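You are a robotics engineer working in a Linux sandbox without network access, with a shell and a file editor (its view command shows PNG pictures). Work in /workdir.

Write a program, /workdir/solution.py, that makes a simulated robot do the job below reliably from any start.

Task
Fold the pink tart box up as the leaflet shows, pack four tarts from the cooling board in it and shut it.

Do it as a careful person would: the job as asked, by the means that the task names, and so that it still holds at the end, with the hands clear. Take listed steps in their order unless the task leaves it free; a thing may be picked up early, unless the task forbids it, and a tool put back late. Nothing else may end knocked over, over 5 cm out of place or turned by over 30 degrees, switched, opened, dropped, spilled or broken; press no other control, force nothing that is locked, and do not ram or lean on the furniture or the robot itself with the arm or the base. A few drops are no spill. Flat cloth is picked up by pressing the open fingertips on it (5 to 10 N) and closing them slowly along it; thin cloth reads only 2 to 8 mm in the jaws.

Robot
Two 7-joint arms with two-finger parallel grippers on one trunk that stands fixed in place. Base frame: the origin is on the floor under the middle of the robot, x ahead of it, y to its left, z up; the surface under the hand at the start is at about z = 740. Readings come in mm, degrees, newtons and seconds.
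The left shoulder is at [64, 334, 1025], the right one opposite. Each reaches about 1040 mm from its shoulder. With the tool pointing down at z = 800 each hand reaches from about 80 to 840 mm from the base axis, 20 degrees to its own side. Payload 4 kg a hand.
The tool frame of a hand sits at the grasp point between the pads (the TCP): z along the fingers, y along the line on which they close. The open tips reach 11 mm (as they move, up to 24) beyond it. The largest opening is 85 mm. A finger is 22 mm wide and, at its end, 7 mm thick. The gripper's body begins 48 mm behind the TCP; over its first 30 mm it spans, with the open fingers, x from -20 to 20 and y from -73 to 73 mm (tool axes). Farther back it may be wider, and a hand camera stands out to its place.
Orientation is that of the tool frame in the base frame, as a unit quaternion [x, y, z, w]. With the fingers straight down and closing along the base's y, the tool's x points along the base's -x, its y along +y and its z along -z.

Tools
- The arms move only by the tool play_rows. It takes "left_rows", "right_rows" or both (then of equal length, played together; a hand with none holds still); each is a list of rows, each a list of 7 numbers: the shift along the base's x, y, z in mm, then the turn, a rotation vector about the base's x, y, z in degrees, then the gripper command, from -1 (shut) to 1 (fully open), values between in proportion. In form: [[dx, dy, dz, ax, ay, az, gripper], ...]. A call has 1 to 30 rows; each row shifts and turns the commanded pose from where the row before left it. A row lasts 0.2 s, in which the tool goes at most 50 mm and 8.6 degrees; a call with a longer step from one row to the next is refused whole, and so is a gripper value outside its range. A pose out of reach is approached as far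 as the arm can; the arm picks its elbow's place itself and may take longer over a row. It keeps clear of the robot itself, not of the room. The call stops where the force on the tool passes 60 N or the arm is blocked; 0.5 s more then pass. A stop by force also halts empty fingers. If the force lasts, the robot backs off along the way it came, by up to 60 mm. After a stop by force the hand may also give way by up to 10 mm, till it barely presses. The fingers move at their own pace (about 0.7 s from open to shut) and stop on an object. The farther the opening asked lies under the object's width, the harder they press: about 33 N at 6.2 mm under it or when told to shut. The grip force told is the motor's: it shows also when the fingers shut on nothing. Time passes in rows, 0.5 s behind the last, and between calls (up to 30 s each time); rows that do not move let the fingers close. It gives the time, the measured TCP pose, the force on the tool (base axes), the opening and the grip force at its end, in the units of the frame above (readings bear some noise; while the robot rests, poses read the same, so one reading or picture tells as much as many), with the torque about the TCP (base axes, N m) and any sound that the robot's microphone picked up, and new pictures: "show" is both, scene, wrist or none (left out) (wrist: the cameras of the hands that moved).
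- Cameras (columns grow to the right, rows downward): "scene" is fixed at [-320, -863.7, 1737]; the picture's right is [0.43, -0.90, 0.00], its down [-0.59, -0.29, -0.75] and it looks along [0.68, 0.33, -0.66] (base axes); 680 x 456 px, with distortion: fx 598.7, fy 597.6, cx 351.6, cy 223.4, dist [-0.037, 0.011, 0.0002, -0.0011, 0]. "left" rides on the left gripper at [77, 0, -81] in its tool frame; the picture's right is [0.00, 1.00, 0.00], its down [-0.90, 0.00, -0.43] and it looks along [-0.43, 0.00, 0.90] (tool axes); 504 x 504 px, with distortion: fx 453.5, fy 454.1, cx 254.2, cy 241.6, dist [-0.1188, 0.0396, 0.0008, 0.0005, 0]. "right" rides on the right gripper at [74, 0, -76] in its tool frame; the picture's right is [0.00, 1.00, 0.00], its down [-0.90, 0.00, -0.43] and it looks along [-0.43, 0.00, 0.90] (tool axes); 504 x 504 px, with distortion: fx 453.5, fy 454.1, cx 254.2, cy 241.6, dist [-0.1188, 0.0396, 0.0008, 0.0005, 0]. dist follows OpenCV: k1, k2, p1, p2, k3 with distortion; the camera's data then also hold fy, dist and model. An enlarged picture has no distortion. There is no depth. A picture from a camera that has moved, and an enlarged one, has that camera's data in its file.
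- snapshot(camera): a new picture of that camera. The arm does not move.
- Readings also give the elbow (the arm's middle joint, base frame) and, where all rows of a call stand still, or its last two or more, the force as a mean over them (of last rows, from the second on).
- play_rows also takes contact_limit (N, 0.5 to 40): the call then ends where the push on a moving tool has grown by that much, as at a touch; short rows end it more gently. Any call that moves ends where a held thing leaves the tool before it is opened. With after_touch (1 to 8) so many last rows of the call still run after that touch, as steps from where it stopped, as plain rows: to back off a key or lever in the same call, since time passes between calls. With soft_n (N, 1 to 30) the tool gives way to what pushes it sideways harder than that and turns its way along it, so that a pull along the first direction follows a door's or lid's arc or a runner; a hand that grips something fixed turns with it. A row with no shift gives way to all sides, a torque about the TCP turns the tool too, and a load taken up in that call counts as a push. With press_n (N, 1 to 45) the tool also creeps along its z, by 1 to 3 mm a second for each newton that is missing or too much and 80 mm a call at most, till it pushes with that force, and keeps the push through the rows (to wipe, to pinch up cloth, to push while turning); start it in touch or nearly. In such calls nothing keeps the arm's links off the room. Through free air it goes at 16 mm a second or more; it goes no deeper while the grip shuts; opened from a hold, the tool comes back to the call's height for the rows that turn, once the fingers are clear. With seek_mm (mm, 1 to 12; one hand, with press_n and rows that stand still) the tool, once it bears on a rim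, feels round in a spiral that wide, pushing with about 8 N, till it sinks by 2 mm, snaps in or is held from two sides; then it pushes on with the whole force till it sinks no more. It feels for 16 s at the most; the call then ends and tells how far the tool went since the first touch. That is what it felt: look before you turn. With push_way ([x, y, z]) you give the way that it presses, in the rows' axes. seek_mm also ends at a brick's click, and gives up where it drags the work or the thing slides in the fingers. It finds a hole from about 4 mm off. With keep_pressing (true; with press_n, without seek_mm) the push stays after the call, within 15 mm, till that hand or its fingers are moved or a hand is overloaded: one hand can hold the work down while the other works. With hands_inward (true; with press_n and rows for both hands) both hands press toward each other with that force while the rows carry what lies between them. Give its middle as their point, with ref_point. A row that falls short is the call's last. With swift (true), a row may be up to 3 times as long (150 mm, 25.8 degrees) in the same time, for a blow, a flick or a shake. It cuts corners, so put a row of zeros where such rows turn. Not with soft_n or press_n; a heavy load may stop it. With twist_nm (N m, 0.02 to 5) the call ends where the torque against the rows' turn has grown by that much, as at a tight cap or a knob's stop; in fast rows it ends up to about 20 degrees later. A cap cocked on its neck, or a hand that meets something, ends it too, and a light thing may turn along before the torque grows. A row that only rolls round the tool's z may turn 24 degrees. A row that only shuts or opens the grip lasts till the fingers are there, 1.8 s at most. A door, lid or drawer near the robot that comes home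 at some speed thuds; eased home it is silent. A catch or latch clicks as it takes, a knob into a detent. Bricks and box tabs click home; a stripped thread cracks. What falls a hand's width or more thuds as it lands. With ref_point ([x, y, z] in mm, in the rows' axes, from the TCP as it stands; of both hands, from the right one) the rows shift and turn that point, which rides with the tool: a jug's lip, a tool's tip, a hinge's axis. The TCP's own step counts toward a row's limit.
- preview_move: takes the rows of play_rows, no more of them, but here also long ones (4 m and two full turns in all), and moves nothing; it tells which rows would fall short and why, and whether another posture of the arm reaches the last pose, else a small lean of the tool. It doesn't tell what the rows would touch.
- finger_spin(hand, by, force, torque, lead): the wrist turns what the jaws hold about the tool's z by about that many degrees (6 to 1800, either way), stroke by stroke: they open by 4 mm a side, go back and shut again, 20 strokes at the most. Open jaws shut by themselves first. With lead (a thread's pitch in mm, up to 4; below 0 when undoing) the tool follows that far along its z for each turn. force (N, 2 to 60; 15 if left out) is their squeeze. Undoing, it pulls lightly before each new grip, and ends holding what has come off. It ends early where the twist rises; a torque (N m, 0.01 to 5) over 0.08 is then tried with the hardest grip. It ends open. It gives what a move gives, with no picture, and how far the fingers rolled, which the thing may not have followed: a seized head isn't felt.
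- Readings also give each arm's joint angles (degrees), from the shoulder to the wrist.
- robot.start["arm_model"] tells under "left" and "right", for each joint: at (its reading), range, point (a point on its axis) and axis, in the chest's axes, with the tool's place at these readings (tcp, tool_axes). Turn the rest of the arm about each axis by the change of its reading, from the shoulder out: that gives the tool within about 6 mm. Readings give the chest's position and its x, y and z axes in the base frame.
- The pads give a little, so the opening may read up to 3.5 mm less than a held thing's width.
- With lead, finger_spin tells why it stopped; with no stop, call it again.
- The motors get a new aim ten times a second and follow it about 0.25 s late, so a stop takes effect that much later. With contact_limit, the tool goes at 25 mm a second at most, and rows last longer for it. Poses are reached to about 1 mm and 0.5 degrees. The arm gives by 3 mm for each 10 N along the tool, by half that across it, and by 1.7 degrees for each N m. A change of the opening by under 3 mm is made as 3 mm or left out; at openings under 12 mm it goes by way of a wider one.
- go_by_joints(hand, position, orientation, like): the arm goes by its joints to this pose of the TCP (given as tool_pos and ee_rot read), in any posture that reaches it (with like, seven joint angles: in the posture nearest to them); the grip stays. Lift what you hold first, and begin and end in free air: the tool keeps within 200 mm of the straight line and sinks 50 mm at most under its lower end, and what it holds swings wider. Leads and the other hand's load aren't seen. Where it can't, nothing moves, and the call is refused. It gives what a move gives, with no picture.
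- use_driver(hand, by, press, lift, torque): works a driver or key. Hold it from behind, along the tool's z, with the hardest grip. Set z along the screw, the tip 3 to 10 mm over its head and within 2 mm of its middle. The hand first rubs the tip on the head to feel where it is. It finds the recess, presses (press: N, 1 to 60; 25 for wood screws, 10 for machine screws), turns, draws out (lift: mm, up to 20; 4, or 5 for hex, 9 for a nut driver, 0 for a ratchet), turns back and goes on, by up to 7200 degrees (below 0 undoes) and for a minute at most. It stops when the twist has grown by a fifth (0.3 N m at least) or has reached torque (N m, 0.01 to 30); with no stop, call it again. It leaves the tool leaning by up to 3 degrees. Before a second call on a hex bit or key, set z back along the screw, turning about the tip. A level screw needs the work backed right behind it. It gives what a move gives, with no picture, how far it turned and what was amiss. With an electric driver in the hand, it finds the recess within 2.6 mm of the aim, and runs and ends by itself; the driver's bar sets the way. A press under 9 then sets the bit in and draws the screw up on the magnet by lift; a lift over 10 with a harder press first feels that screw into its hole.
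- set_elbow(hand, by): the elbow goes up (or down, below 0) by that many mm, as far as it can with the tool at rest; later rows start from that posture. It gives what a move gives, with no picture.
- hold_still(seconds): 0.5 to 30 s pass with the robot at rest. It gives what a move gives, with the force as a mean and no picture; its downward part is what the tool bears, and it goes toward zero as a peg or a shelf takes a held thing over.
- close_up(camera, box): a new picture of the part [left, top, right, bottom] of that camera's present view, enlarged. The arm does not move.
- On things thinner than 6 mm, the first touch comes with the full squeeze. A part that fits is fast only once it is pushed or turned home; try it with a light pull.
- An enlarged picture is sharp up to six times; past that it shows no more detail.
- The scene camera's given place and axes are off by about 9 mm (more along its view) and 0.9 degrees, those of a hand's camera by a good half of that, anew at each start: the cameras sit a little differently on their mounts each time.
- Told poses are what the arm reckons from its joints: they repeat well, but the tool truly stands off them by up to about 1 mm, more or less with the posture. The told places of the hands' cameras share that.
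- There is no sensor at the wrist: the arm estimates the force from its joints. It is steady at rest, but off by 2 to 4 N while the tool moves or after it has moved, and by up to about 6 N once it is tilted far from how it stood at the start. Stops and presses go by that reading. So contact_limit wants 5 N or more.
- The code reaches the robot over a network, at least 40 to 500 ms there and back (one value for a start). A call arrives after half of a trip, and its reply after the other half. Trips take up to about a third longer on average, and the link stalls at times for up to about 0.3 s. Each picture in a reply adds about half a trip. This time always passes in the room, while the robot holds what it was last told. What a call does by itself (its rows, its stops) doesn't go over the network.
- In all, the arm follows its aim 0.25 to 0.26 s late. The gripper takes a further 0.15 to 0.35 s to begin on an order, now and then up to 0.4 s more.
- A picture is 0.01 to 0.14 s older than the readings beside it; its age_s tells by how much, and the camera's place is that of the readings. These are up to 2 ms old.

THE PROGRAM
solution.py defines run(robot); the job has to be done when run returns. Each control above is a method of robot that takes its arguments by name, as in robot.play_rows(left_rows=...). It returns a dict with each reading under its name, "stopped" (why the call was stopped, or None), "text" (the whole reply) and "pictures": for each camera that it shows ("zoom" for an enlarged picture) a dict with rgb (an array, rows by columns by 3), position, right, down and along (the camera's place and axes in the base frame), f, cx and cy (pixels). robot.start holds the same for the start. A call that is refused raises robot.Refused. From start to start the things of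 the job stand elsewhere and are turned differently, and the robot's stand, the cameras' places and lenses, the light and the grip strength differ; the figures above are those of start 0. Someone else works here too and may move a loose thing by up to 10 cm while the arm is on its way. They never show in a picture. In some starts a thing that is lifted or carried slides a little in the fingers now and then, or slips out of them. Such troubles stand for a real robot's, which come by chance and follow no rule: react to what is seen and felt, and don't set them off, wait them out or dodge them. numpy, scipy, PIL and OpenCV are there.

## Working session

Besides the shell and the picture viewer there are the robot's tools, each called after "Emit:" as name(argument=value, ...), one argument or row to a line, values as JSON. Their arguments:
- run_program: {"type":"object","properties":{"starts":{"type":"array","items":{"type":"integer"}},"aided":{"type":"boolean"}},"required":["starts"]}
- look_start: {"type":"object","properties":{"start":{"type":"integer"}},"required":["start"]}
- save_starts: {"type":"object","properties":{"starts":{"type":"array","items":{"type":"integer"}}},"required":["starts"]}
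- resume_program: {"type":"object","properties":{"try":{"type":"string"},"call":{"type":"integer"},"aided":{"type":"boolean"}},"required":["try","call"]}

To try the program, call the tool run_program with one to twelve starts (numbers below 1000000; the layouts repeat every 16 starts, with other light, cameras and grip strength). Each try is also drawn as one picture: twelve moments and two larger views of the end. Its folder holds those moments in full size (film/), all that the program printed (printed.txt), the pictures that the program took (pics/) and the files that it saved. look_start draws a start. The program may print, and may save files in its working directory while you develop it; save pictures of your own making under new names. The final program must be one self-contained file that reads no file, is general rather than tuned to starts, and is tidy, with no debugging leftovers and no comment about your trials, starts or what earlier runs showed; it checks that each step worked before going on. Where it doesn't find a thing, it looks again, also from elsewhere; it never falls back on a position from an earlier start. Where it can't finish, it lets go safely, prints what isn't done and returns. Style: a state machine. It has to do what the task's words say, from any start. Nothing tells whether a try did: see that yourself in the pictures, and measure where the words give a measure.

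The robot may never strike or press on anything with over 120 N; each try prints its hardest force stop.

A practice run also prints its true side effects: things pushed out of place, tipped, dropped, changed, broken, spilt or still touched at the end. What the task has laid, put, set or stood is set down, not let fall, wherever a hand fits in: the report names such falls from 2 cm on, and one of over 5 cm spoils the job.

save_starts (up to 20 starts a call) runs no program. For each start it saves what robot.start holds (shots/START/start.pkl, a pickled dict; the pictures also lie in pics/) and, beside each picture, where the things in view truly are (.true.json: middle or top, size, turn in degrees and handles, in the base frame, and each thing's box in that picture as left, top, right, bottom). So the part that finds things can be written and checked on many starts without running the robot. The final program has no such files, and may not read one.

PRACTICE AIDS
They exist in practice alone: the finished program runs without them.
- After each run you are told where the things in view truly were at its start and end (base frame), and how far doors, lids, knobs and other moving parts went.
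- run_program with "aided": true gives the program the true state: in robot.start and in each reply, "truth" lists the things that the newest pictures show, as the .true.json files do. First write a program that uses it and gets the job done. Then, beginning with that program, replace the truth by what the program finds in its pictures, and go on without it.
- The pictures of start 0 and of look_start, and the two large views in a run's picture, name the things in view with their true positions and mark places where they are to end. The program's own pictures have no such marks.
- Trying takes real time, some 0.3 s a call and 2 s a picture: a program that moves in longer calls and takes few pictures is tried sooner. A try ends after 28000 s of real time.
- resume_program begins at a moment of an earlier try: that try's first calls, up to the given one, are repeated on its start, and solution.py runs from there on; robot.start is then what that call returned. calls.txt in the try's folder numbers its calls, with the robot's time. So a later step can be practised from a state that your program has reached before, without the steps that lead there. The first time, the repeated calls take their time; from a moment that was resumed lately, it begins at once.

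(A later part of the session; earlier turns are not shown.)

```bash
cd /workdir && sed -n 1,480p src/e_job.py
```

```text
# --------------------------------------------------------------------------------- the job

CAMERA, GAZE = vec(75, 0, -78), vec(-0.43, 0, 0.9)
HOLDING_FORCES, SPRING_BACK, EARS_BENT_BACK = (34, 28, 23), 0.6, -32.0
Fold = namedtuple('Fold', 'least rest peak utmost')
FOLDS = {'side': Fold(87, 91, 155, 172), 'front ear': Fold(77, 83, 146, 172),
         'back ear': Fold(88, 93, 162, 172), 'wing': Fold(91, 96, 162, 172), 'flap': Fold(54, 65, 115, 126)}
LATCHED = {'front wall': 90.0, 'wall top': 84.0, 'inner wall': 96.0, 'left side': 90.0,
           'right side': 90.0, 'left front ear': 90.0, 'right front ear': 90.0}
ROLL_WAY = [((-150, 62), (-178, 28)), ((-100, 73), (-128, 36)), ((-53, 75), (-84, 35)),
            ((-41, 56), (-83, 33)), ((-42, 34), (-83, 25)), ((-53, 19), (-84, 18)),
            ((-60, 11), (-84, 11))]
FLAT_PINCH = 10.4
TART_TOP, TART_RADIUS, BOARD = 16.0, 26.0, 10.0
TART_GRIP, TIGHTER_GRIP = (58, 54, 51, 47.5), 44.4
LOW_CARRY, HIGH_CARRY = 34 + TART_TOP, 52 + TART_TOP
SLOTS = [vec(x, y, CARD + TART_TOP) for x, y in ((32, -32), (-32, 32), (-32, -32), (32, 32))]
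GOALS = {'fold_right_side': 'folding up the sides', 'fold_back_ears': 'folding in the ears',
         'roll_front': 'latching the front wall', 'fold_back_wall': 'raising the back wall',
         'fold_lid': "folding the lid's wings and flap", 'check_box': 'packing four tarts',
         'shut_lid': 'shutting the lid'}
AGAIN = {'survey': 'find_box', 'place_box': 'find_box', 'calibrate': 'place_box',
         'find_tart': 'check_box', 'pick_tart': 'check_box',
         'place_tart': 'check_box', 'stow_box': 'shut_lid'}


def nearest_to(rays):
    """The point nearest to these (eye, direction) rays, and by how much it misses them."""
    across = [np.eye(3) - np.outer(way, way) for _, way in rays]
    point = np.linalg.solve(sum(across), sum(part @ eye for part, (eye, _) in zip(across, rays)))
    return point, max(np.linalg.norm(part @ (point - eye)) for part, (eye, _) in zip(across, rays))


def lid_front(lid):
    """With the back wall upright, as (y, z): the front end of the lid's outer face, the lid's
    direction and its inward normal."""
    along, inward = vec(*cos_sin(90 + lid)), vec(*cos_sin(180 + lid))
    return vec(81.5, 44.7) + along * PANELS['lid'].length - inward * CARD / 2, along, inward


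def straddling(lid, ahead):
    """Fingertip places astride the lid's front fold: one on the lid, one against the flap."""
    front, along, inward = lid_front(lid)
    return front + along * (ahead - 37.5), front + along * ahead + inward * 19


def pressing(lid, rise):
    """Fingertip places with one tip on the lid and the other lifted clear in front."""
    on_lid = straddling(lid, -9)[0]
    return on_lid, on_lid + vec(*cos_sin(180 - rise)) * 42


def mount_spreads(camera):
    return {(camera, k): spread for k, spread in enumerate((5, 5, 10, 0.7, 0.7, 0.7))}


class Job:
    """The states of the job. Each one returns the name of the next or raises Failure."""

    def __init__(self, robot):
        self.robot, self.readings = robot, dict(robot.start)
        self.left, self.right = (Arm(robot, self.readings, side, self.check_load) for side in ('left', 'right'))
        self.left.other, self.right.other = self.right, self.left
        self.sight = Sight(740.0)
        self.state = self.sight.state
        self.table = None
        self.after_placing, self.rubs = 'calibrate', Counter()
        self.board = self.tart = self.slot = self.carrier = self.source = self.in_hand = None
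        self.tarts = []

    @property
    def box(self):
        return self.sight.box

    # ---- looking

    def picture(self, camera):
        picture = self.robot.snapshot(camera=camera)['pictures'][camera]
        view = View(camera, picture, [corners for arm in (self.left, self.right)
                                      for corners in arm.outline(whole=arm.side != camera)])
        view.mount(self.state)
        return view

    def picture_of(self, arm, target, distance, roll=0, tilt=25):
        """A picture of a base frame point from a distance, the tool rolled and tilted about so."""
        home = arm.homeward(BASE, target)

        def pose(lean):
            axes = tool(lean[0], home + lean[1], home + 180 + roll)
            return Pose(target - axes @ (CAMERA + distance * GAZE), axes, WIDE)

        leans = itertools.product(range(0, 61, 5), roll * np.linspace(0, 1, 5))
        arm.travel(BASE, pose(min(leans, key=lambda lean: (
            abs(lean[0] - tilt) + 0.2 * abs(lean[1] - roll) + 3 * arm.strain(BASE, [pose(lean)], 670)))))
        return self.picture(arm.side)

    def upright(self, frame, points):
        """Axes for the right hand, as upright as its reach to these points allows."""
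        home = self.right.homeward(frame, vec(*points[0]))
        return self.right.stance(frame, points, (0, 0, 26), (home, home, home), 180)

    def station(self, arm, y):
        """The pose from which a hand looks at the box round y, clear of the other hand."""
        if arm is self.right:
            point = vec(-65, y, 200)
            axes = self.upright(self.box, [point])
        else:
            point = vec(115, y, 185)
            axes = arm.stance(self.box, [point], (45, 35, 55), (0, -35, 25))
        return backed(Pose(point, axes, WIDE), TIP)

    def look(self, arm, y):
        """Look at the box from the hand's station, and from elsewhere if it is not seen there."""
        arm.rise(self.box, 130)
        for shift in (0, 70, -70):
            self.approach(arm, self.box, [self.station(arm, y + shift)])
            view = self.picture(arm.side)
            if self.sight.track(view):
                break
        else:
            raise Astray('the box was not recognised')
        for holder in (self.left, self.right):
            if holder.holding:
                position, axes, _ = holder.pose(self.box)
                if np.linalg.norm((position + lowest_point(axes))[:2] - holder.holding) > 14:
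                    raise Failure('the box has slid under the holding fingers')
                if not self.placed_within(28):
                    raise Astray('the box has turned under the holding fingers')
        return view

    @contextmanager
    def working_on(self, arm, y, *ranges):
        """Measure the hinges after the work. If it fails, later pictures search for them."""
        self.sight.unsure = ranges
        yield
        self.look(arm, y)
        self.sight.unsure = ()

    def calibrate_on(self, views, spread):
        """Fit the box's place and the cameras' mounts to several views."""
        before, free = dict(self.state), {'x': spread, 'y': spread, 'yaw': spread / 3}
        for view in views:
            free.update(mount_spreads(view.camera))
        if min(self.sight.fit(views, free, (24, 16, 10, 6, 3, 2, 2))) < 0.5:
            self.state.clear()
            self.state.update(before)
            raise Failure('the views of the box disagree')

    def park(self, arm):
        """Take a hand to its waiting place, beside where the box belongs at the table's edge."""
        table = self.table.frame
        berth = Frame(table.to_base((-OVERHANG_EDGE, *table.from_base(self.box.origin)[1:])), table.yaw)
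        if arm is self.left:
            point = vec(190, -70, 150)
            axes = arm.stance(berth, [point], (40, 20, 55), (0, -20, 40))
        else:
            point = vec(-20, 235, 270)
            axes = self.upright(berth, [point])
        if np.linalg.norm(arm.pose(berth).position - point) > 20:
            arm.rise(berth, 130)
            arm.travel(berth, Pose(point, axes))
        if abs(arm.read('joint angles')[2]) > 100:
            arm.straighten()

    def approach(self, arm, frame, way):
        """Travel to the first of these poses, in a posture from which the others are in reach."""
        for remedy in (lambda: self.park(arm), lambda: arm.straighten(turn_over=True), arm.straighten):
            if arm.reaches(frame, way):
                break
            remedy()
        arm.travel(frame, way[0])

    def stand_aside(self):
        """Take the left hand away from the table."""
        arm, point = self.left, vec(300, 300, self.state['z'] + 310)
        if np.linalg.norm(arm.pose().position - point) > 20:
            aside = Pose(point, tool(20, arm.homeward(BASE, point)))
            if self.table is None:
                arm.travel(BASE, aside)
            else:
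                self.approach(arm, BASE, [aside])

    def edge_at(self, y):
        """The box frame x of the table's edge at this y."""
        inside, further = self.table.frame.from_base(self.box.to_base([(0, y, 0), (1, y, 0)]))[:, 0]
        return -inside / (further - inside)

    def placed_within(self, tolerance):
        return all(abs(self.edge_at(y) - OVERHANG_EDGE) < tolerance for y in (-130, 130))

    # ---- touching

    def probe(self, frame, pose):
        """Lower the shut right fingers onto the surface that they would just touch in this pose.
        Returns its height in the base frame."""
        arm = self.right
        arm.move(frame, [shifted(pose, 0, 0, 9)])
        for depth in (3, 7, 11):
            arm.move(frame, [shifted(pose, 0, 0, -depth), PAUSE], step=6)
            found = arm.pose(frame)
            if found.position[2] > pose.position[2] - depth + 1.2:
                return frame.origin[2] + found.position[2] + (TIP_CORNERS @ found.axes.T)[:, 2].min()
        raise Failure('the fingers found no surface')

    def touch_table(self, frame, pose):
        """Returns the height in this frame at which the right fingers meet the bare table."""
        height = self.probe(frame, pose)
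        if height > self.state['z'] + 2:
            raise Failure('the fingers came down on something')
        return height - frame.origin[2]

    def hold(self, arm, x, y, tilt, toward):
        """Press the card onto the table with shut fingers, and keep pressing."""
        if arm.holding == (x, y):
            return
        self.park(arm.other)
        self.look(arm, y)
        if not self.placed_within(18):
            raise Astray('the box has left its place at the edge')
        points = [(x, y, 0), (x, y, 90)]
        if arm is self.right:
            axes = arm.stance(self.box, points, (tilt, 0, tilt), (toward, toward, toward), 180)
        else:
            axes = arm.stance(self.box, points, (tilt, tilt - 4, tilt + 4), (toward, toward - 10, toward + 10))
        spot = Pose(vec(x, y, CARD) - lowest_point(axes), axes, 0)
        self.approach(arm, self.box, [shifted(spot, 0, 0, 90), spot])
        self.press_down(arm, spot)
        arm.holding = x, y

    def press_down(self, arm, spot):
        """Press on a spot and ease the sideways drag. An arm that is far stretched and gives too
        much presses less."""
        box = self.box
        if arm.touches(box, shifted(spot, 0, 0, 2.5), 10):
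            raise Failure('the holding fingers met something on their way down')
        before = arm.force(box)
        for force in HOLDING_FORCES:
            press = dict(press_n=force, push_way=[0, 0, -1], keep_pressing=True)
            try:
                arm.move(box, [PAUSE] * 6, **press)
                drag = (arm.force(box) - before) * (0.35, 0.35, 0)
                arm.move(BASE, [Pose(arm.position + box.axes @ drag), PAUSE, PAUSE], **press)
                break
            except Failure as failure:
                if 'blocked' not in str(failure) or force == HOLDING_FORCES[-1]:
                    raise
        arm.settle()
        if abs(arm.pose(box).position[2] - spot.position[2]) > 5:
            raise Failure('the holding fingers are not on the card')

    def overfold(self, arm, crease, axes, start, peak):
        """Carry a panel on to its peak angle, making up for the arm's give, and let it set."""
        box, radius = self.box, crease.length - 7
        way = [crease.touch(axes, angle, radius) for angle in np.arange(peak, start, -8.0)[::-1]]
        give = crease.directions(peak)[1] * (0.62, 0.62, 0.33)
        force = 4.0
        arm.move(box, way + [shifted(way[-1], *(give * force))], step=10)
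        for _ in range(4):
            force = np.clip(force + 1.5 * (peak - crease.angle_at(arm.pose(box))), 0, 22)
            arm.move(box, [shifted(way[-1], *(give * force)), PAUSE, PAUSE])
        arm.wait(3)
        back = [crease.touch(axes, peak - less, radius) for less in (15, 35, 55, 70)]
        arm.move(box, back + [shifted(back[-1], *(crease.out * 25 + UP * 50))])

    def fold(self, name, arm, y, stroke):
        """Repeat a stroke until the panel is seen to rest where it should. A stroke returns whether
        it reached the peak angle; after one that did, the next goes further."""
        least, rest, peak, utmost = next(fold for kind, fold in FOLDS.items() if name.endswith(kind))
        ears = carried_by([name])[1:]
        scans = [{hinge: range(-55 if 'ear' in hinge else 0, 125, 3)} for hinge in (name, *ears)]
        if 'ear' in name:
            scans.insert(0, {PANELS[name].parent: range(70, 130, 3)})
        peaked = False
        for attempt in range(6):
            angle = self.state[name]
            if angle >= least:
                return
            if attempt == 5:
                raise Failure(f'the {name} does not stay folded')
            if peaked and angle > least - 25:
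                peak = min(peak + (rest - angle) / SPRING_BACK, utmost)
            with self.working_on(arm, y, *scans):
                peaked = stroke(arm, name, angle, peak)
                self.state.update({name: rest, **dict.fromkeys(ears, EARS_BENT_BACK * peaked)})

    def lift_from_below(self, arm, name, angle, peak):
        """Fold a panel that overhangs the table. At the wing the hand keeps off the robot's stand."""
        box, panel = self.box, PANELS[name]
        y, headings = {'right side': (-10, (0, -35, 25)), 'right wing': (172, (-40, -45, 25))}[name]
        x = panel.hinge[0]
        crease = Crease((x, y, CARD / 2), panel.out, UP, panel.length)
        axes = arm.stance(box, [(x - 30, y, 20), (x + 75, y, -10), (x + 75, y, 80)], (50, 46, 56), headings)
        start = angle - (10 if angle < 20 else 20)
        under = crease.touch(axes, start, panel.length - 8)._replace(opening=0)
        beside = shifted(backed(under, 20), 16, 0, 0)
        self.approach(arm, box, [shifted(beside, 10, 0, 77), beside, under,
                                 crease.touch(axes, peak, panel.length - 7)])
        arm.move(box, [beside])
        if arm.touches(box, under, 10):
            raise Failure(f'the finger could not get under the {name}')
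        self.overfold(arm, crease, axes, start, peak)
        return True

    def lift_by_edge(self, arm, name, angle, peak):
        """Rub a flat panel's edge up off the table, in line with the holding hand, then fold the
        panel on beside that hand."""
        box, panel = self.box, PANELS[name]
        along = np.abs(np.cross(panel.out, UP))
        first, second = {'left side': (-50, 45), 'left wing': (195, 232), 'flap': (-10, -20)}[name]
        foot, out, length = panel.hinge * np.abs(panel.out), panel.out, panel.length
        floor = 0.0

        def stance(place):
            points = [foot + along * place + out * (length + 10) + UP * z for z in (0, 110)]
            return arm.stance(box, points, (0, -10, 26), [bearing(along)] * 3, bearing(out))

        def at_edge(place, reach, z):
            corners = TIP_CORNERS @ axes.T
            position = foot + along * (place - corners.mean(0) @ along)
            return Pose(position + out * (reach - (corners @ out).min())
                        + UP * (z + floor - corners[:, 2].min()), axes, 0)

        def on_arc(place, degrees, squeeze, sink=0):
            c, s = cos_sin(degrees)
            return at_edge(place, length * c - squeeze, length * s - 1 - degrees / 15 - sink)

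        if angle < 14:
            axes = stance(first)
            arm.travel(box, at_edge(first, length + 8, 175))
            floor = self.touch_table(box, at_edge(first, length + 8, 0))
            most = min(14 + self.rubs[name], 16)
            self.rubs[name] += 1
            arm.move(box, [at_edge(first, length + 8, -2), on_arc(first, 0, 1, 1),
                           on_arc(first, 0, most, 1), PAUSE], step=5)
            way = [on_arc(first, a, np.interp(a, (18, 40), (most, 7))) for a in (3, 7, 12, 18, 24, 32, 40, 48)]
            arm.move(box, way + [PAUSE], step=8)
            slipped = (arm.pose(box).position - way[-1].position) @ out < 2
            arm.move(box, [at_edge(first, length + 8, 0.7 * length)])
            if slipped:
                arm.rise(box, 190)
                return False
        axes = stance(second)
        if angle >= 14:
            arm.travel(box, at_edge(second, length + 8, 175))
        arm.move(box, [at_edge(second, length + 8, 0.7 * length), at_edge(second, length + 8, 6)])
        arm.move(box, [on_arc(second, a, 3, 6.5) for a in range(24, 73, 8)], step=10)
        crease = Crease(foot + along * second + UP * CARD / 2, out, UP, length)
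        self.overfold(arm, crease, axes, 88, peak)
        arm.rise(box, 190)
        return True

    def swing_ear(self, arm, name, angle, peak):
        """Swing an ear of a standing side inward. At first the fingers lean back and push low, or
        the side would tip in and wedge the ear on the card. Past the right angle the push would
        unfold the side, so there they drag the ear downward."""
        box, panel = self.box, PANELS[name]
        sign, end = np.sign(panel.hinge[:2])
        x = sign * (76.4 + 30 / np.tan(np.radians(self.state[panel.parent])))
        axes = arm.stance(box, [(sign * 70, end * 100, 10)], (0, -10, 20), [90] * 3, 180 - 75 * end)

        def at(degrees, z, roll=0, lean=0):
            crease = Crease((x, panel.hinge[1], z), panel.out, (-sign, 0, 0), panel.length, top=44)
            leaning = turn(np.cross(crease.directions(degrees)[1], UP) * lean) @ axes @ turn(UP * roll)
            return crease.touch(leaning, degrees, panel.length - 12)._replace(opening=0)

        way = [at(a, np.interp(a, (40, 95, peak), (11, 21, 13)),
                  np.interp(a, (35, 95), (-end * (75 + 15 * sign), 0)),
                  np.interp(a, (0, 25, 70, 100), (0, 4, 4, 0)))
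               for a in np.linspace(angle - 25, peak, 20)]
        self.approach(arm, box, [backed(way[0], 155), *way[::3]])
        arm.move(box, [backed(way[0], 45)])
        if arm.touches(box, way[0], 8):
            raise Failure(f'the finger came down on the {name}')
        arm.move(box, way[1:], step=20)
        arm.wait(5)
        arm.move(box, [at(a, 11) for a in np.linspace(peak, 60, 6)[1:]] + [shifted(at(60, 11), 0, 0, 155)])
        return True

    def push_upright(self, arm, name):
        """Push a side that leans outward back upright; friction in its crease keeps it there."""
        box, panel = self.box, PANELS[name]
        crease = Crease(panel.hinge + (0, -55, 0), panel.out, UP, panel.length)
        axes = arm.stance(box, [(1.35 * panel.hinge[0], -55, 25)], (0, -10, 20), [90] * 3, 255)
        upright = crease.touch(axes, 94, 25)._replace(opening=0)
        beside = shifted(upright, *(panel.out * 22))
        self.approach(arm, box, [backed(beside, 140), beside, upright])
        arm.move(box, [beside])
        arm.move(box, [upright, PAUSE, PAUSE], step=6)
        arm.move(box, [beside, shifted(beside, 0, 0, 140)])
        self.state[name] = 89.0

    def raise_wall(self, name, seconds):
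        """The left hand lifts the front or back wall upright by its overhanging end."""
        arm, box, panel = self.left, self.box, PANELS[name]
        front, y = name == 'front wall', panel.hinge[1]
        radii, ends, length = ((82, 36), (63, 52), 94) if front else ((28, 22), (68, 62), 44)
        leans = ((50, 46, 56), (0, -75, 5)) if front else ((58, 54, 62), (-20, -30, -15))
        outermost = max(ends[0], self.edge_at(y + panel.out[1] * radii[0]) + 17)
        axes = arm.stance(box, [(ends[1], y, 35), (outermost + 45, y + panel.out[1] * radii[0], 0),
                                (outermost + 45, y + panel.out[1] * radii[0], 80)], *leans)

        def at(angle):
            x = np.interp(angle, (25, 60), (outermost, ends[1]))
            crease = Crease((x, y, CARD / 2), panel.out, UP, length, right=77)
            return crease.touch(axes, angle, np.interp(angle, (40, 78), radii))._replace(opening=0)

        self.approach(arm, box, [shifted(at(0), 50, 0, 90), shifted(at(-8), 40, 0, 0), at(-8), at(90)])
        arm.move(box, [shifted(at(-8), 40, 0, 0)])
        if arm.touches(box, at(-8), 10):
            raise Failure(f'the finger could not get under the {name}')
        arm.move(box, [at(angle) for angle in np.linspace(0, 94.5, 14)], step=9)
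        arm.wait(seconds)
        arm.move(box, [at(70), at(45), at(20), shifted(at(20), 50, 0, 0), shifted(at(20), 50, 0, 90)])
        self.state.update({name: 50.0} if front else {name: 35.0, 'lid': -11.0})

    def lean_jaws(self, places, x, lean, most):
        """The least lean from the one given with which the left jaws reach all these places."""
        return min(range(lean, most + 1, 2), key=lambda tried: tried + 3 * self.left.strain(
            self.box, [jaws(*place, x, tried) for place in places]))

    def roll_inner_wall(self, lean):
        """The open left jaws raise the front wall and roll the inner wall over the ears."""
        arm, box = self.left, self.box
        way = [jaws(*place, 20, lean) for place in ROLL_WAY]
        self.approach(arm, box, [shifted(way[0], 0, -35, 65), *way])
        arm.move(box, [shifted(way[0], 0, -25, 10), way[0]])
        arm.move(box, way[1:4], step=8, swing=5)
        for pose in way[4:]:
            arm.move(box, [pose, PAUSE, PAUSE], step=6, swing=5)

    def pinch_inner_wall(self, lean):
        """Pinch the inner wall flat against the ears. Its tabs rub on the base, so the jaws rock
        to ease them along and then take a new, lower bite."""
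        arm, box = self.left, self.box

        def pinching(z, gap, rock=0, opening=0):
            return jaws(vec(-84, z) + vec(*cos_sin(rock)) * gap, (-84, z), 20, lean)._replace(opening=opening)

        arm.move(box, [pinching(16, 18)] + [PAUSE] * 3)
        for z in (16, 9, 9, 9):
            for gap, rock in ((17, 6), (13, 10), (10, 0)):
                arm.move(box, [pinching(z, gap, rock)] + [PAUSE] * 3, step=3, swing=2)
            gap = max(arm.read('width'), 10)
            arm.move(box, [Pose(opening=gap + 5)] + [PAUSE] * 3)
            arm.move(box, [pinching(7, gap, 0, gap + 5), PAUSE], step=5)
            arm.move(box, [pinching(7, 10)] + [PAUSE] * 6)
            if arm.read('width') < FLAT_PINCH:
                break
        arm.move(box, [Pose(opening=13)] + [PAUSE] * 3)
        arm.move(box, [Pose(opening=35), PAUSE, PAUSE, shifted(pinching(7, 10, 0, 35), 20, 0, 70)])

    def seat_tabs(self):
        arm, box = self.left, self.box
        axes = arm.stance(box, [(0, -78, 47), (0, -78, 80)], (30, 24, 46), (0, -20, 20))
        seat = Pose(vec(0, -78, 47) - lowest_point(axes), axes, 0)
        arm.travel(box, shifted(seat, 0, 0, 30))
        arm.move(box, [seat])
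        arm.move(box, [PAUSE] * 10, press_n=14, push_way=[0, 0, -1])

    # ---- tarts

    @staticmethod
    def tart_pose(top, axes, opening=None):
        """The pose that has the fingertips round a tart, low on its wall."""
        share = np.degrees(np.arccos(min(-axes[2, 2], 1))) / 45
        grip = vec(-3 * share, 0, tip_length(50) - 10.5 + 2.5 * share)
        return Pose(top - UP * 0.5 - axes @ grip, axes, opening)

    def finger_room(self, top, axes):
        """How far the open fingers round a tart stay from the box's walls and the other tarts."""
        fingers = top + np.outer((-38, 38), axes[:, 1])
        walls = np.abs((np.abs(self.box.from_base(fingers)[:, :2]) - (76, 79)).max(1)) - CARD
        others = [np.linalg.norm((fingers - other)[:, :2], axis=1) - TART_RADIUS for other in self.tarts
                  if np.linalg.norm((other - top)[:2]) > TART_RADIUS]
        return np.min([walls, *others])

    def grasp(self, top):
        """The hand that reaches a tart with the least tilt and with room for its fingers, as
```

```bash
cd /workdir && sed -n 481,960p src/e_job.py; cat devrun.py; cat drv.py
```

```text
        (effort, arm, tool axes)."""
        options = []
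        for arm, aside in itertools.product((self.right, self.left), range(-75, 91, 15)):
            toward = arm.homeward(BASE, top) + aside
            effort = (2 * (arm is self.left) + np.linalg.norm(top - arm.shoulder) / 200 + abs(aside) / 10
                      + 4 * max(13 - self.finger_room(top, tool(0, toward)), 0))
            for tilt in range(0, 55, 2):
                pose = self.tart_pose(top, tool(tilt, toward))
                strain = arm.strain(BASE, [pose, shifted(pose, 0, 0, 40)], 705)
                options.append((effort + tilt + strain, arm, pose.axes))
                if strain == 0:
                    break
        return min(options, key=lambda option: option[0])

    def sight_tart(self, arm, top):
        """The ray from the hand's camera to the tart that is nearest to this place."""
        view = self.picture(arm.side)
        seen = [found for _, found in find_tarts(view, top, 45)]
        if not seen:
            raise Failure('the tart is no longer there')
        return view.eye, min(seen, key=lambda found: np.linalg.norm(found - top))

    def holding_at(self, top, axes):
        """The pose that has the held tart's top at this base frame place."""
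        return Pose(top - axes @ self.in_hand, axes)

    def carry(self, *way, step=20):
        """Move the held tart's top through these base frame places with the tool in these axes."""
        self.carrier.move(BASE, [self.holding_at(top, axes) for top, axes, _ in way] + [PAUSE], step, swing=6)

    def set_down(self, top, axes):
        arm = self.carrier
        self.carry(Pose(top + UP, axes), step=6)
        self.carrier = None
        arm.move(BASE, [Pose(opening=58), PAUSE, PAUSE])
        arm.rise(self.box, 130)

    def put_back(self):
        """Return the held tart to where it was taken from."""
        (position, axes, _), (source, source_axes, _) = self.carrier.pose(), self.source
        top, high = position + axes @ self.in_hand, self.state['z'] + HIGH_CARRY
        self.carry(Pose(vec(*top[:2], high), axes), Pose(vec(*source[:2], high), source_axes))
        self.set_down(source, source_axes)

    def grip_tart(self, arm):
        """Close in short steps, which keep the jaws from overshooting into the pastry."""
        arm.move(BASE, [Pose(opening=opening) for opening in TART_GRIP] + [PAUSE, PAUSE])
        arm.wait(0.7)
        if arm.read('finger_force') < 0.6:
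            arm.move(BASE, [Pose(opening=TIGHTER_GRIP), PAUSE, PAUSE])

    def check_load(self, arm):
        """If this hand carries a tart, check that it is still held and see where it sits."""
        if arm is not self.carrier:
            return
        view, (position, axes, _) = self.picture(arm.side), arm.pose()
        top = position + axes @ self.in_hand
        merit, found = max([(0, top)] + [seen for seen in find_tarts(view, top, 12, 1.0)
                                         if np.linalg.norm(seen[1] - top) < 14], key=lambda seen: seen[0])
        if merit < 0.68 and arm.read('finger_force') < 0.35:
            self.carrier = None
            arm.move(BASE, [Pose(opening=58), PAUSE])
            raise Failure('the tart is not in the fingers')
        self.in_hand = (found - position) @ axes

    # ---- states

    def find_box(self):
        self.stand_aside()
        views = []
        for spot in (None, (560, -450), (620, -100), (620, 200), (400, -650)):
            if spot is not None:
                views.append(self.picture_of(self.right, vec(*spot, self.state['z']), 520, tilt=35))
            scene = self.picture('scene')
            self.state.update(x=600.0, y=-200.0, yaw=0.0)
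            if self.sight.locate([scene, *views], 560, range(0, 360, 4)) > 0.45:
                return 'survey' if self.table is None else 'place_box'
        raise Failure('the box was not found')

    def survey(self):
        """Feel the table's height through the blank, calibrate the right camera and map the table."""
        arm = self.right
        view = self.picture_of(arm, self.box.to_base((30, 70, 0)), 470)
        if self.sight.locate([view], 140, range(-40, 41, 2)) < 0.45:
            raise Failure('the box is not where it was seen')
        box, axes = self.box, self.upright(self.box, [(20, 55, 0), (20, 55, 60)])
        spot = Pose(vec(20, 55, CARD) - lowest_point(axes), axes, 0)
        arm.travel(box, shifted(spot, 0, 0, 50))
        arm.touches(box, shifted(spot, 0, 0, -40), 7, step=3)
        self.state['z'] = self.probe(box, arm.pose(box)._replace(opening=0)) - CARD
        arm.rise(box, 120)
        views = [self.picture_of(arm, box.to_base((x, y, 0)), distance, roll) for x, y, distance, roll in (
            (0, 0, 310, 75), (40, -170, 450, 0), (30, 70, 470, 0), (40, 260, 450, 0), (0, 110, 310, -75))]
        self.calibrate_on(views, 15)
        for nearer in (0, 150, 250):
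            if nearer:
                spot = self.box.origin + heading(arm.homeward(BASE, self.box.origin)) * nearer
                views.append(self.picture_of(arm, spot, 450, tilt=10))
            table = Table(self.sight, views)
            if table.support > 65:
                self.table = table
                return 'place_box'
        raise Failure("the table's edge was not found")

    def place_box(self):
        arm = self.right
        self.stand_aside()
        for count in range(16):
            view = self.picture_of(arm, self.box.to_base((0, 55, 0)), 400)
            if not self.sight.track(view):
                raise Failure('the box was lost while it was pushed')
            pusher = Pusher(self.sight, self.table, arm)
            if self.placed_within(6 + count / 3) and abs(pusher.place[0].imag - pusher.goal) < 14 + 2 * count:
                return self.after_placing
            push = pusher.plan()
            frame = Frame((*self.table.frame.origin[:2], self.state['z']), self.table.frame.yaw)
            start = Pose(push.start - lowest_point(push.axes), push.axes, 0)
            arm.travel(frame, shifted(start, 0, 0, 70))
            z = self.touch_table(frame, start) - 0.7 if push.start[0] < 0 else -7
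            end = shifted(start, *(push.direction * push.length + UP * z))
            arm.move(frame, [shifted(start, 0, 0, z)])
            arm.move(frame, [end, PAUSE], step=8)
            arm.move(frame, [shifted(end, *(-10 * push.direction + UP * lift)) for lift in (1, 70)])
            self.state['x'], self.state['y'], _ = frame.to_base(push.result[0])
            self.state['yaw'] = frame.yaw + push.result[1]
        raise Failure('the box could not be pushed to the edge')

    def calibrate(self):
        views = [self.picture_of(self.right, self.box.to_base((0, y, 0)), 300, roll, 10)
                 for y, roll in ((110, -75), (-20, 75), (0, -30))]
        self.park(self.right)
        for y in (-50, 40):
            self.left.travel(self.box, self.station(self.left, y))
            views.append(self.picture('left'))
        self.park(self.left)
        self.calibrate_on(views, 3)
        return 'fold_right_side'

    def fold_right_side(self):
        self.hold(self.right, -25, 20, 8, 180)
        self.look(self.left, -20)
        self.fold('right side', self.left, -20, self.lift_from_below)
        return 'fold_left_side'

    def fold_left_side(self):
        self.hold(self.left, 10, -58, 38, -36)
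        self.look(self.right, 0)
        self.fold('left side', self.right, 0, self.lift_by_edge)
        return 'fold_back_ears'

    def fold_back_ears(self):
        self.hold(self.left, 10, -58, 38, -36)
        for ear in ('left back ear', 'right back ear'):
            self.fold(ear, self.right, 20, self.swing_ear)
        return 'fold_front_ears'

    def fold_front_ears(self):
        if self.left.strain(self.box, [Pose(vec(-120, -115, 45), tool())]) == 0:
            arm = self.left
            self.hold(self.right, 0, 58, 28, 90)
        else:
            arm = self.right
            self.hold(self.left, 0, 58, 39, 18)
        self.look(arm, -20)
        for ear in ('left front ear', 'right front ear'):
            self.fold(ear, arm, -20, self.swing_ear)
        for side in ('left side', 'right side') * 2:
            if self.state[side] < 87:
                with self.working_on(arm, -20, {side: range(70, 100, 2)}):
                    self.push_upright(arm, side)
        return 'roll_front'

    def roll_front(self):
        arm = self.left
        self.hold(self.right, 0, 45, 14, 125)
        self.look(arm, -60)
        if self.state['front wall'] < 44:
            with self.working_on(arm, -60, {'front wall': range(0, 90, 2)}):
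                self.raise_wall('front wall', 4)
        if self.state['front wall'] < 44:
            raise Failure('the front wall did not rise')
        curls = {'front wall': range(18, 91, 6), 'wall top': (0, 26, 54, 80), 'inner wall': range(-28, 101, 32)}
        with self.working_on(arm, -40, curls):
            lean = self.lean_jaws(ROLL_WAY, 20, 30, 42)
            self.roll_inner_wall(lean)
            self.pinch_inner_wall(lean)
            self.seat_tabs()
            self.state.update(LATCHED)
        if self.state['front wall'] < 83 or arm.clicks < 2:
            self.sight.unsure = [curls]
            raise Failure('the tabs did not click into their slots')
        self.state.update(LATCHED)
        return 'fold_back_wall'

    def fold_back_wall(self):
        self.hold(self.right, -20, -25, 8, 180)
        self.look(self.left, 110)
        with self.working_on(self.left, 110, {'back wall': range(70)}):
            self.raise_wall('back wall', 1)
        if self.state['back wall'] < 12:
            raise Failure('the back wall did not rise')
        return 'fold_lid'

    def fold_lid(self):
        self.hold(self.right, -20, -25, 8, 180)
        arm, box, radius = self.left, self.box, 88
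        axes = arm.stance(box, [(5, 170, 0), (5, 110, 110), (65, 104, 140)], (40, 34, 52), (-5, -30, 10))
        way = [Pose(vec(5, 81.5, CARD) + vec(0, *cos_sin(angle)) * radius - lowest_point(axes), axes, 0)
               for angle in np.linspace(75, 0, 11)]
        self.approach(arm, box, [shifted(way[0], 60, 0, 50), *way[::5]])
        arm.move(box, way[:1])
        arm.move(box, way[1:-1], step=12)
        self.press_down(arm, way[-1])
        self.state['back wall'] = self.state['lid'] = 0.0
        self.right.rise(box, 200)
        self.look(self.right, 200)
        self.fold('left wing', self.right, 200, self.lift_by_edge)
        self.fold('flap', self.right, 275, self.lift_by_edge)
        self.state.update({'back wall': 7.0, 'lid': -9.0})
        return 'fold_right_wing'

    def fold_right_wing(self):
        self.hold(self.right, -20, 215, 8, 180)
        self.look(self.left, 190)
        self.fold('right wing', self.left, 190, self.lift_from_below)
        return 'raise_lid'

    def raise_lid(self):
        self.hold(self.right, -20, -25, 8, 180)
        self.look(self.left, 110)
        with self.working_on(self.left, 80, {'back wall': range(70)}):
            self.raise_wall('back wall', 5)
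        if self.state['back wall'] < 25:
            raise Failure('the lid did not stay up')
        return 'check_box'

    def check_box(self):
        """See which places in the box are filled, and choose the next one. A tart that lies across
        two places is moved first."""
        self.park(self.left)
        view = self.look(self.right, 0)
        if not self.placed_within(35):
            raise Astray('the box has left its place at the edge')
        self.tarts = [top for _, top in find_tarts(view, self.box.to_base((0, 0, CARD + TART_TOP)), 60)]
        inside = [top for top in map(self.box.from_base, self.tarts) if np.abs(top[:2]).max() < 66]
        inside.sort(key=lambda top: min(np.linalg.norm(slot - top) for slot in SLOTS))

        def free_of(tops):
            return [slot for slot in SLOTS if all(np.linalg.norm(slot - top) > 52 for top in tops)]

        piled = any(np.linalg.norm(a - b) < 47 for a, b in itertools.combinations(inside, 2))
        if not piled and len(inside) >= 4:
            return 'shut_lid'
        if not piled and len(inside) + len(free_of(inside)) >= 4:
            self.slot = free_of(inside)[0]
            return 'find_tart'
        stray = inside.pop()
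        self.tart = self.box.to_base(stray)
        self.slot = min(free_of(inside) or SLOTS, key=lambda slot: np.linalg.norm(slot - stray))
        return 'pick_tart'

    def find_tart(self):
        """Choose a tart. The nearest is kept for the last place, where the tool cannot lean."""
        level = UP * (BOARD + TART_TOP)
        middle = self.box.origin + level

        def outside(view):
            tops = [top for _, top in find_tarts(view, middle, 600, 2.0)]
            return [top for top in tops if np.abs(self.box.from_base(top)[:2]).max() > 90]

        def guesses():
            if self.board is not None:
                yield self.board
            self.park(self.right)
            yield from outside(self.picture('scene'))[:2]
            yield from self.box.to_base(level + [(-40, -300, 0), (-220, -260, 0), (-220, -60, 0)])

        for guess in guesses():
            self.tarts = outside(self.picture_of(self.right, guess, 420, tilt=20))
            if self.tarts:
                tops = sorted(self.tarts, key=lambda top: self.grasp(top)[0])
                self.board, self.tart = np.mean(tops, 0), tops[min(1, len(tops) - 1)]
                return 'pick_tart'
        raise Failure('no tart was found')

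    def pick_tart(self):
        """Fix the tart's place from two views and check it in a third before gripping it."""
        top, rays = self.tart, []
        _, arm, axes = self.grasp(top)
        opening = 70 if self.finger_room(top, axes) > 12 else 61
        self.park(arm.other)
        for side in (-55, 0):
            pose = backed(self.tart_pose(top, axes, opening), 80)
            self.approach(arm, BASE, [shifted(pose, *(axes[:, 1] * side + UP * 25)), backed(pose, -80)])
            eye, top = self.sight_tart(arm, top)
            rays.append((eye, unit(top - eye)))
        top, gap = nearest_to(rays)
        if gap > 2.5 or not -4 < top[2] - self.state['z'] - TART_TOP < BOARD + 13:
            raise Failure('the tart moved while it was looked at')
        pose = self.tart_pose(top, axes, opening)
        arm.move(BASE, [shifted(pose, 0, 0, 30), PAUSE])
        if np.linalg.norm(self.sight_tart(arm, top)[1] - top) > 6:
            raise Failure('the tart moved while the hand came down')
        if arm.touches(BASE, pose, 6):
            raise Failure('the fingers came down on something')
        self.grip_tart(arm)
        self.carrier, self.source, self.in_hand = arm, Pose(top, axes), (top - pose.position) @ axes
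        self.carry(Pose(vec(*top[:2], self.state['z'] + LOW_CARRY), axes), step=10)
        self.check_load(arm)
        return 'place_tart'

    def place_tart(self):
        arm, box, slot = self.carrier, self.box, self.slot
< truncated lines 314-328 >
...ure('the tart met something on its way into the box')
        self.set_down(box.to_base(slot), box.axes @ axes)
        return 'check_box'

    def shut_lid(self):
        left, right = self.left, self.right
        if self.sight.unsure:
            self.look(right, 0)
            if not self.placed_within(35):
                raise Astray('the box has left its place at the edge')
        box = self.box
        self.park(right)
        self.sight.unsure = [{'back wall': range(12, 93, 4), 'lid': range(-12, 97, 4)}]
        places = (-60, 29), (-96, 29)
        pinch = jaws(*places, 44, self.lean_jaws([places], 44, 55, 61))
        self.approach(left, box, [shifted(pinch, 0, 0, 50), pinch])
        left.move(box, [pinch, Pose(opening=0), PAUSE])
        if not 5 < left.read('width') < 16:
            raise Failure('the front wall is not between the fingers')
        axes, back, lid = tool(20, 90, 180), self.state['back wall'], self.state['lid']

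        def pushing(back, lid):
            out = vec(0, *cos_sin(back))
            hinge = vec(-35, 81.5, CARD / 2) + out * PANELS['back wall'].length
            crease = Crease(hinge, out, (0, -out[2], out[1]), 155)
            return crease.touch(axes, lid, np.interp(lid, (0, 60), (135, 105)))._replace(opening=0)

        right.travel(box, shifted(pushing(back - 8, lid), 0, 20, 130))
        right.move(box, [shifted(pushing(back - 8, lid), 0, 20, 0)])
        right.move(box, [pushing(angle, lid) for angle in np.linspace(back, 90, 12)], step=20)
        right.move(box, [pushing(90, angle) for angle in np.linspace(min(lid, 50), 50, 10)], step=15)
        left.move(box, [Pose(opening=24), PAUSE, PAUSE, backed(pinch, 50)._replace(opening=24)])
        right.move(box, [pushing(90, angle) for angle in (55, 59, 63)], step=10)
        self.state.update({'back wall': 90.0, 'lid': 60.0})
        lean = self.lean_jaws([straddling(62, 16), straddling(81.5, -9), pressing(90, 8)], 35, 35, 47)
        first = jaws(*straddling(62, 16), 35, lean)
        beside = [backed(Pose(vec(x, -78, z), first.axes, 24), TIP) for x, z in ((112, 105), (108, 165))]
        left.move(box, beside + [backed(first, 60), PAUSE], step=25, swing=5)
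        left.move(box, [backed(first, 10)])
        left.move(box, [first], step=8)
        prop = tool(15, 90)
        prop = Pose(vec(0, 84.5, 28) - prop @ vec(11, 0, tip_length(WIDE)), prop, WIDE)
        right.move(box, [shifted(pushing(90, 63), 0, 25, 40), Pose(prop.position + (-35, 45, 110))])
        right.travel(box, shifted(prop, 0, 45, 80))
        right.move(box, [shifted(prop, 0, 20, 0)])
        right.move(box, [prop], step=8)
        left.move(box, [jaws(*straddling(*at), 35, lean) for at in ((62, 4), (65, -9))] + [PAUSE], step=5)
        left.move(box, [jaws(*straddling(at, -9), 35, lean) for at in (70, 74, 78, 81.5)] + [PAUSE], step=6)
        left.move(box, [jaws(*pressing(*at), 35, lean) for at in ((81.5, -5), (82, 8))] + [PAUSE],
                  step=6, swing=5)
        for angle in (86, 90):
            left.move(box, [jaws(*pressing(angle, 8), 35, lean), PAUSE, PAUSE], step=6)
        left.wait(5)
        left.rise(box, 110)
        right.move(box, [shifted(prop, 0, 25, 0), shifted(prop, 0, 25, 170)])
        self.state.update({'back wall': 88.0, 'lid': 91.0, 'flap': 86.0})
        return 'stow_box'

    def stow_box(self):
        """Check that the lid stays shut, and push the box wholly onto the table."""
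        arm = self.left
        self.park(self.right)
        for _ in range(4):
            self.look(arm, 0)
            if self.state['back wall'] < 82 or self.state['back wall'] + self.state['lid'] < 176:
                raise Failure('the lid is not shut')
            box, lack = self.box, 90 - min(self.edge_at(-84), self.edge_at(84))
            if lack < 9:
                return 'done'
            y = np.clip(self.edge_at(-84) - self.edge_at(84), -30, 30)
            axes = arm.stance(box, [(78 - lack, y, 23), (110, y, 80)], (50, 46, 56), (0, -15, 15))
            wall = Crease((76.4, y, CARD / 2), (1, 0, 0), UP, 44).touch(axes, 90, 23)._replace(opening=0)
            self.approach(arm, box, [shifted(wall, 25, 0, 60), wall, shifted(wall, -lack, 0, 0)])
            arm.move(box, [shifted(wall, 12, 0, 0)])
            arm.move(box, [shifted(wall, -lack, 0, 0), PAUSE], step=6)
            arm.move(box, [shifted(wall, 15 - lack, 0, 0), shifted(wall, 25 - lack, 0, 70)])
            self.state['x'], self.state['y'], _ = box.to_base((-lack, 0, 0))
        raise Failure('the box could not be pushed back from the edge')

    # ---- the machine

    def withdraw(self, arm):
        """Set down what a hand holds and take it out of the work."""
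        arm.settle()
        if arm is self.carrier:
            self.put_back()
        elif not arm.holding:
            if 3 < arm.read('width') < 25:
                arm.move(BASE, [Pose(opening=32), PAUSE])
            if arm.pose(self.box).position[2] < 120:
                arm.move(BASE, [backed(Pose(arm.position, arm.axes), 60)], step=15)
        arm.rise(self.box, 200)

    def make_room(self, arm):
        """Move a hand that is in free air away from the other one."""
        arm.settle()
        if arm.pose(self.box).position[2] > 120:
            arm.move(BASE, [Pose(arm.position + 100 * unit((arm.position - arm.other.position) * (1, 1, 0)))])

    def recover(self):
        """Take both hands out of the work, the holding one last, and then park them."""
        arms = sorted((self.left, self.right), key=lambda arm: arm.holding is not None)
        actions = [(self.withdraw, arm) for arm in arms]
        if self.table is not None:
            actions += [(self.park, self.right), (self.park, self.left)]
        for action, arm in actions:
            for hindered in (False, True):
                try:
                    if hindered:
                        self.make_room(arm.other)
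                    action(arm)
                    break
                except (Failure, self.robot.Refused) as failure:
                    print(f'While letting go: {failure}')

    def step(self, state):
        return getattr(self, state)()

    def run(self, state='find_box'):
        failures, reached = Counter(), 0
        while state != 'done':
            if state in GOALS:
                reached = list(GOALS).index(state)
            try:
                state = self.step(state)
            except (Failure, self.robot.Refused) as failure:
                print(f'{state}: {failure}')
                failures[state] += 1
                self.recover()
                if failures[state] > 3:
                    print('Not done:', ', '.join(list(GOALS.values())[reached:]))
                    return
                if isinstance(failure, Astray):
                    self.after_placing, state = state, 'place_box'
                else:
                    state = AGAIN.get(state, state)
        self.recover()


def run(robot):
    Job(robot).run()
import sys,pickle,time,traceback,json
sys.path.insert(0,'/workdir')
import dv
from core import *
import core,clear
TN={'flap':'lid flap','left wing':'left lid wing','right wing':'right lid wing'}
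SH={'front wall':'FW','wall top':'WT','inner wall':'IW','back wall':'BW','lid':'LID','flap':'FL','left side':'LS','right side':'RS','left back ear':'LBE','right back ear':'RBE','left front ear':'LFE','right front ear':'RFE','left wing':'LW','right wing':'RW'}
SPLIT=set()
class Done(BaseException): pass
class Proxy:
    def __init__(s,robot,n=0,start=None):
        s.r=robot;s.n=n;s.Refused=robot.Refused;s.start={**(start or {}),**robot.start};s.truth={};s.tarts=[];s.job=None
        s.f=open('log.txt','a');s.take(robot.start);s.clock=s.start['clock']
    def take(s,r):
        for t in r.get('truth') or []: s.truth[t['name']]=t
        ts=[t for t in r.get('truth') or [] if t['name']=='tart']
        if ts: s.tarts=ts
    def log(s,*a):
        print(*a,file=s.f,flush=True)
    def tbox(s):
        t=s.truth.get('pink tart box')
        return t and Frame((*t['centre'][:2],740),t['yaw'])
    def tang(s,n): return s.truth.get('pink tart box '+TN.get(n,n),{}).get('now')
    def angles(s):
        return ' '.join(f'{SH[n]}{s.tang(n):.0f}' for n in HINGES if s.tang(n) is not None and abs(s.tang(n))>1.5)
    def __getattr__(s,name):
        def call(**k):
            fr=sys._getframe(1);names=[]
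            while fr and len(names)<3:
                if fr.f_code.co_filename.endswith(('core.py','solution.py')) and fr.f_code.co_name not in('move','note','step','run','picture'): names.append(f'{fr.f_code.co_name}:{fr.f_lineno}')
                fr=fr.f_back
            if name=='play_rows' and len(k)==1 and names and names[0].split(':')[0] in SPLIT and len(next(iter(k.values())))>4:
                (key,rows),=k.items()
                for i in range(0,len(rows),2):
                    r=call(**{key:rows[i:i+2]});s.job.readings.update(r)
                    if r['stopped']: break
                return r
            t0=time.time()
            try: r=getattr(s.r,name)(**k)
            except s.Refused as e:
                s.log('REFUSED',name,names,e);raise
            t1=time.process_time();s.n+=1;s.take(r);s.clock=r.get('clock',s.clock)
            line=f'{s.n} t{s.clock:.0f} {"<".join(names)}'
            if name=='snapshot': line+=' snap '+k['camera']
            B=s.job.box
            if name=='preview_move':
                if 'fall short' in r['text']: s.log(line,'PREVIEW',r['text'][:230].replace('\n',' '))
                return r
            for h in('left','right'):
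                if h+'_rows' in k or k.get('hand')==h or (name=='hold_still' and np.linalg.norm(r[h+'_force'])>5):
                    p=vec(*r[h+'_tool_pos']);R=Rotation.from_quat(r[h+'_ee_rot']).as_matrix()
                    line+=f' {h[0].upper()}{len(k.get(h+"_rows",[]))} tip{np.round(B.from_base(p+R[:,2]*tip_length(min(r[h+"_width"],85))),1).tolist()} F{np.round(vec(*r[h+"_force"])@B.axes,1).tolist()} w{r[h+"_width"]}g{r[h+"_finger_force"]} j7={"/".join("%.0f"%a for a in r[h+"_joint angles"])},el{r[h+"_elbow"][2]-740:.0f}'
            T=s.tbox()
            if T: line+=f' | box{np.round(B.from_base(T.origin)[:2],1).tolist()} {wrap(T.yaw-B.yaw):.1f} {s.angles()}'
            if name=='play_rows': line+=''.join(' ~'+x for x in clear.report(s.start,s.job.readings,r,k))
            if name=='play_rows' and names and names[0].startswith('travel') and T:
                g=clear.card_gap({**s.job.state,**{n:s.tang(n) for n in HINGES if s.tang(n) is not None and 0}},s.job.readings,r,k)
                if g[0]<14: line+=' ~CARD %.0f row%d %s %s'%g
            if r.get('stopped'): line+=' STOP '+r['stopped'][:160]
            line+=''.join(' !'+l[:220] for l in r.get('text','').splitlines() if 'heard' in l or 'out of reach' in l)
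            s.log(line)
            return r
        return call
class Dev(Job):
    stop_at=None;quiet=False
    def errs(s):
        p=s.robot;T=p.tbox()
        if not T: return ' '.join(f'{SH[n]}{s.state[n]:.0f}' for n in HINGES if abs(s.state[n])>1.5)
        return f'err{np.round(s.box.from_base(T.origin),1).tolist()} {wrap(T.yaw-s.box.yaw):.1f} '+' '.join(f'{SH[n]}{s.state[n]:.0f}/{p.tang(n) if p.tang(n) is None else round(p.tang(n))}' for n in HINGES if abs(s.state[n]-(p.tang(n) or 0))>2.5)
    def picture(s,camera):
        v=super().picture(camera)
        p=s.robot
        pickle.dump(dict(camera=camera,picture=v.picture,hidden=[c for a in (s.left,s.right) for c in a.outline(whole=a.side!=camera)],state=dict(s.state),truth=dict(p.truth),tarts=p.tarts),open(f'view_{p.n:04d}.pkl','wb'))
        return v
    def __init__(s,robot):
        super().__init__(robot);inner=s.sight.track
        def track(view):
            scans=s.sight.unsure
            pickle.dump((dict(s.state),scans),open(f'scan_{robot.n:04d}.pkl','wb'))
            t=time.process_time();ok=inner(view)
            s.robot.log('   track',ok,f'{s.sight.share:.2f} {time.process_time()-t:.1f}s',s.errs(),'| est',' '.join(f'{SH[n]}{s.state[n]:.0f}' for r in scans for n in r))
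            return ok
        s.sight.track=track
    def dump(s,state):
        d={k:v for k,v in s.__dict__.items() if k not in('robot','left','right','readings','sight','carrier') and not callable(v)}
        d['arms']={a.side:{k:v for k,v in a.__dict__.items() if k not in('robot','readings','other','check_load')} for a in(s.left,s.right)}
        d['unsure']=s.sight.unsure;d['carrier']=s.carrier and s.carrier.side;d['readings']={k:v for k,v in s.readings.items() if k!='pictures'};d['next']=state;d['truth']=s.robot.truth
        pickle.dump(d,open(f'state_{s.robot.n:04d}.pkl','wb'))
    def load(s,d):
        d=dict(d)
        for side,a in d.pop('arms').items(): getattr(s,side).__dict__.update(a)
        s.state.update(d.pop('state'));s.sight.unsure=d.pop('unsure',());c=d.pop('carrier');s.carrier=c and getattr(s,c);d.pop('readings');s.robot.truth={**d.pop('truth'),**s.robot.truth}
        n=d.pop('next');s.__dict__.update({k:v for k,v in d.items() if k not in('stop_at','quiet')});return n
    def step(s,state):
        s.dump(state)
        edge='' if s.table is None else f'edge {s.edge_at(-130):.0f},{s.edge_at(130):.0f}'
        line=f'== c{s.robot.n} t{s.robot.clock:.0f} {state} {s.errs()} {edge} | {s.robot.angles()}'
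        s.robot.log(line)
        if not s.quiet: print(line[3:])
        if state==s.stop_at: raise Done
        try: return super().step(state)
        except Failure as e:
            s.robot.log('FAILURE',state,e)
            if s.quiet: print(f'c{s.robot.n}',end=' ')
            raise
def go(robot,resume=None,stop_at=None,state=None,quiet=False,patch=None):
    if resume:
        import glob
        d=pickle.load(open(glob.glob(f'/workdir/runs/{resume[0]}*/state_{resume[1]:04d}.pkl')[0],'rb'))
        p=Proxy(robot,resume[1],d['readings']);j=Dev(p);first=j.load(d)
    else:
        p=Proxy(robot);j=Dev(p);first='find_box'
    p.job=j;j.stop_at=stop_at;j.quiet=quiet
    if patch: patch(j)
    t=time.time()
    try: j.run(state or first)
    except Done: pass
    except Exception: print(traceback.format_exc()[-900:])
    print(f'end c{p.n} t{p.clock:.0f} real {time.time()-t:.0f}s',j.errs(),'|',p.angles())
def auto(robot,run,call=None,**k):
    """resume from the newest state pickle of the try whose joint readings at its start match"""
    import glob,os
    best=None
    for f in glob.glob(f'/workdir/runs/{run}_start*/state_*.pkl'):
        n=int(f[-8:-4])
        if not 100<n<(call or 999): continue
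        d=pickle.load(open(f,'rb'))['readings']
        e=abs(d['clock']-robot.start['clock'])+np.abs(np.array(d['left_joint angles'])-robot.start['left_joint angles']).sum()
        if best is None or e<best[0]: best=e,f.split('/')[-2],n
    print('resumed',best)
    go(robot,resume=best[1:],**k)
import sys;sys.path.insert(0,'/workdir')
from devrun import go
def run(robot): go(robot,quiet=True)
```

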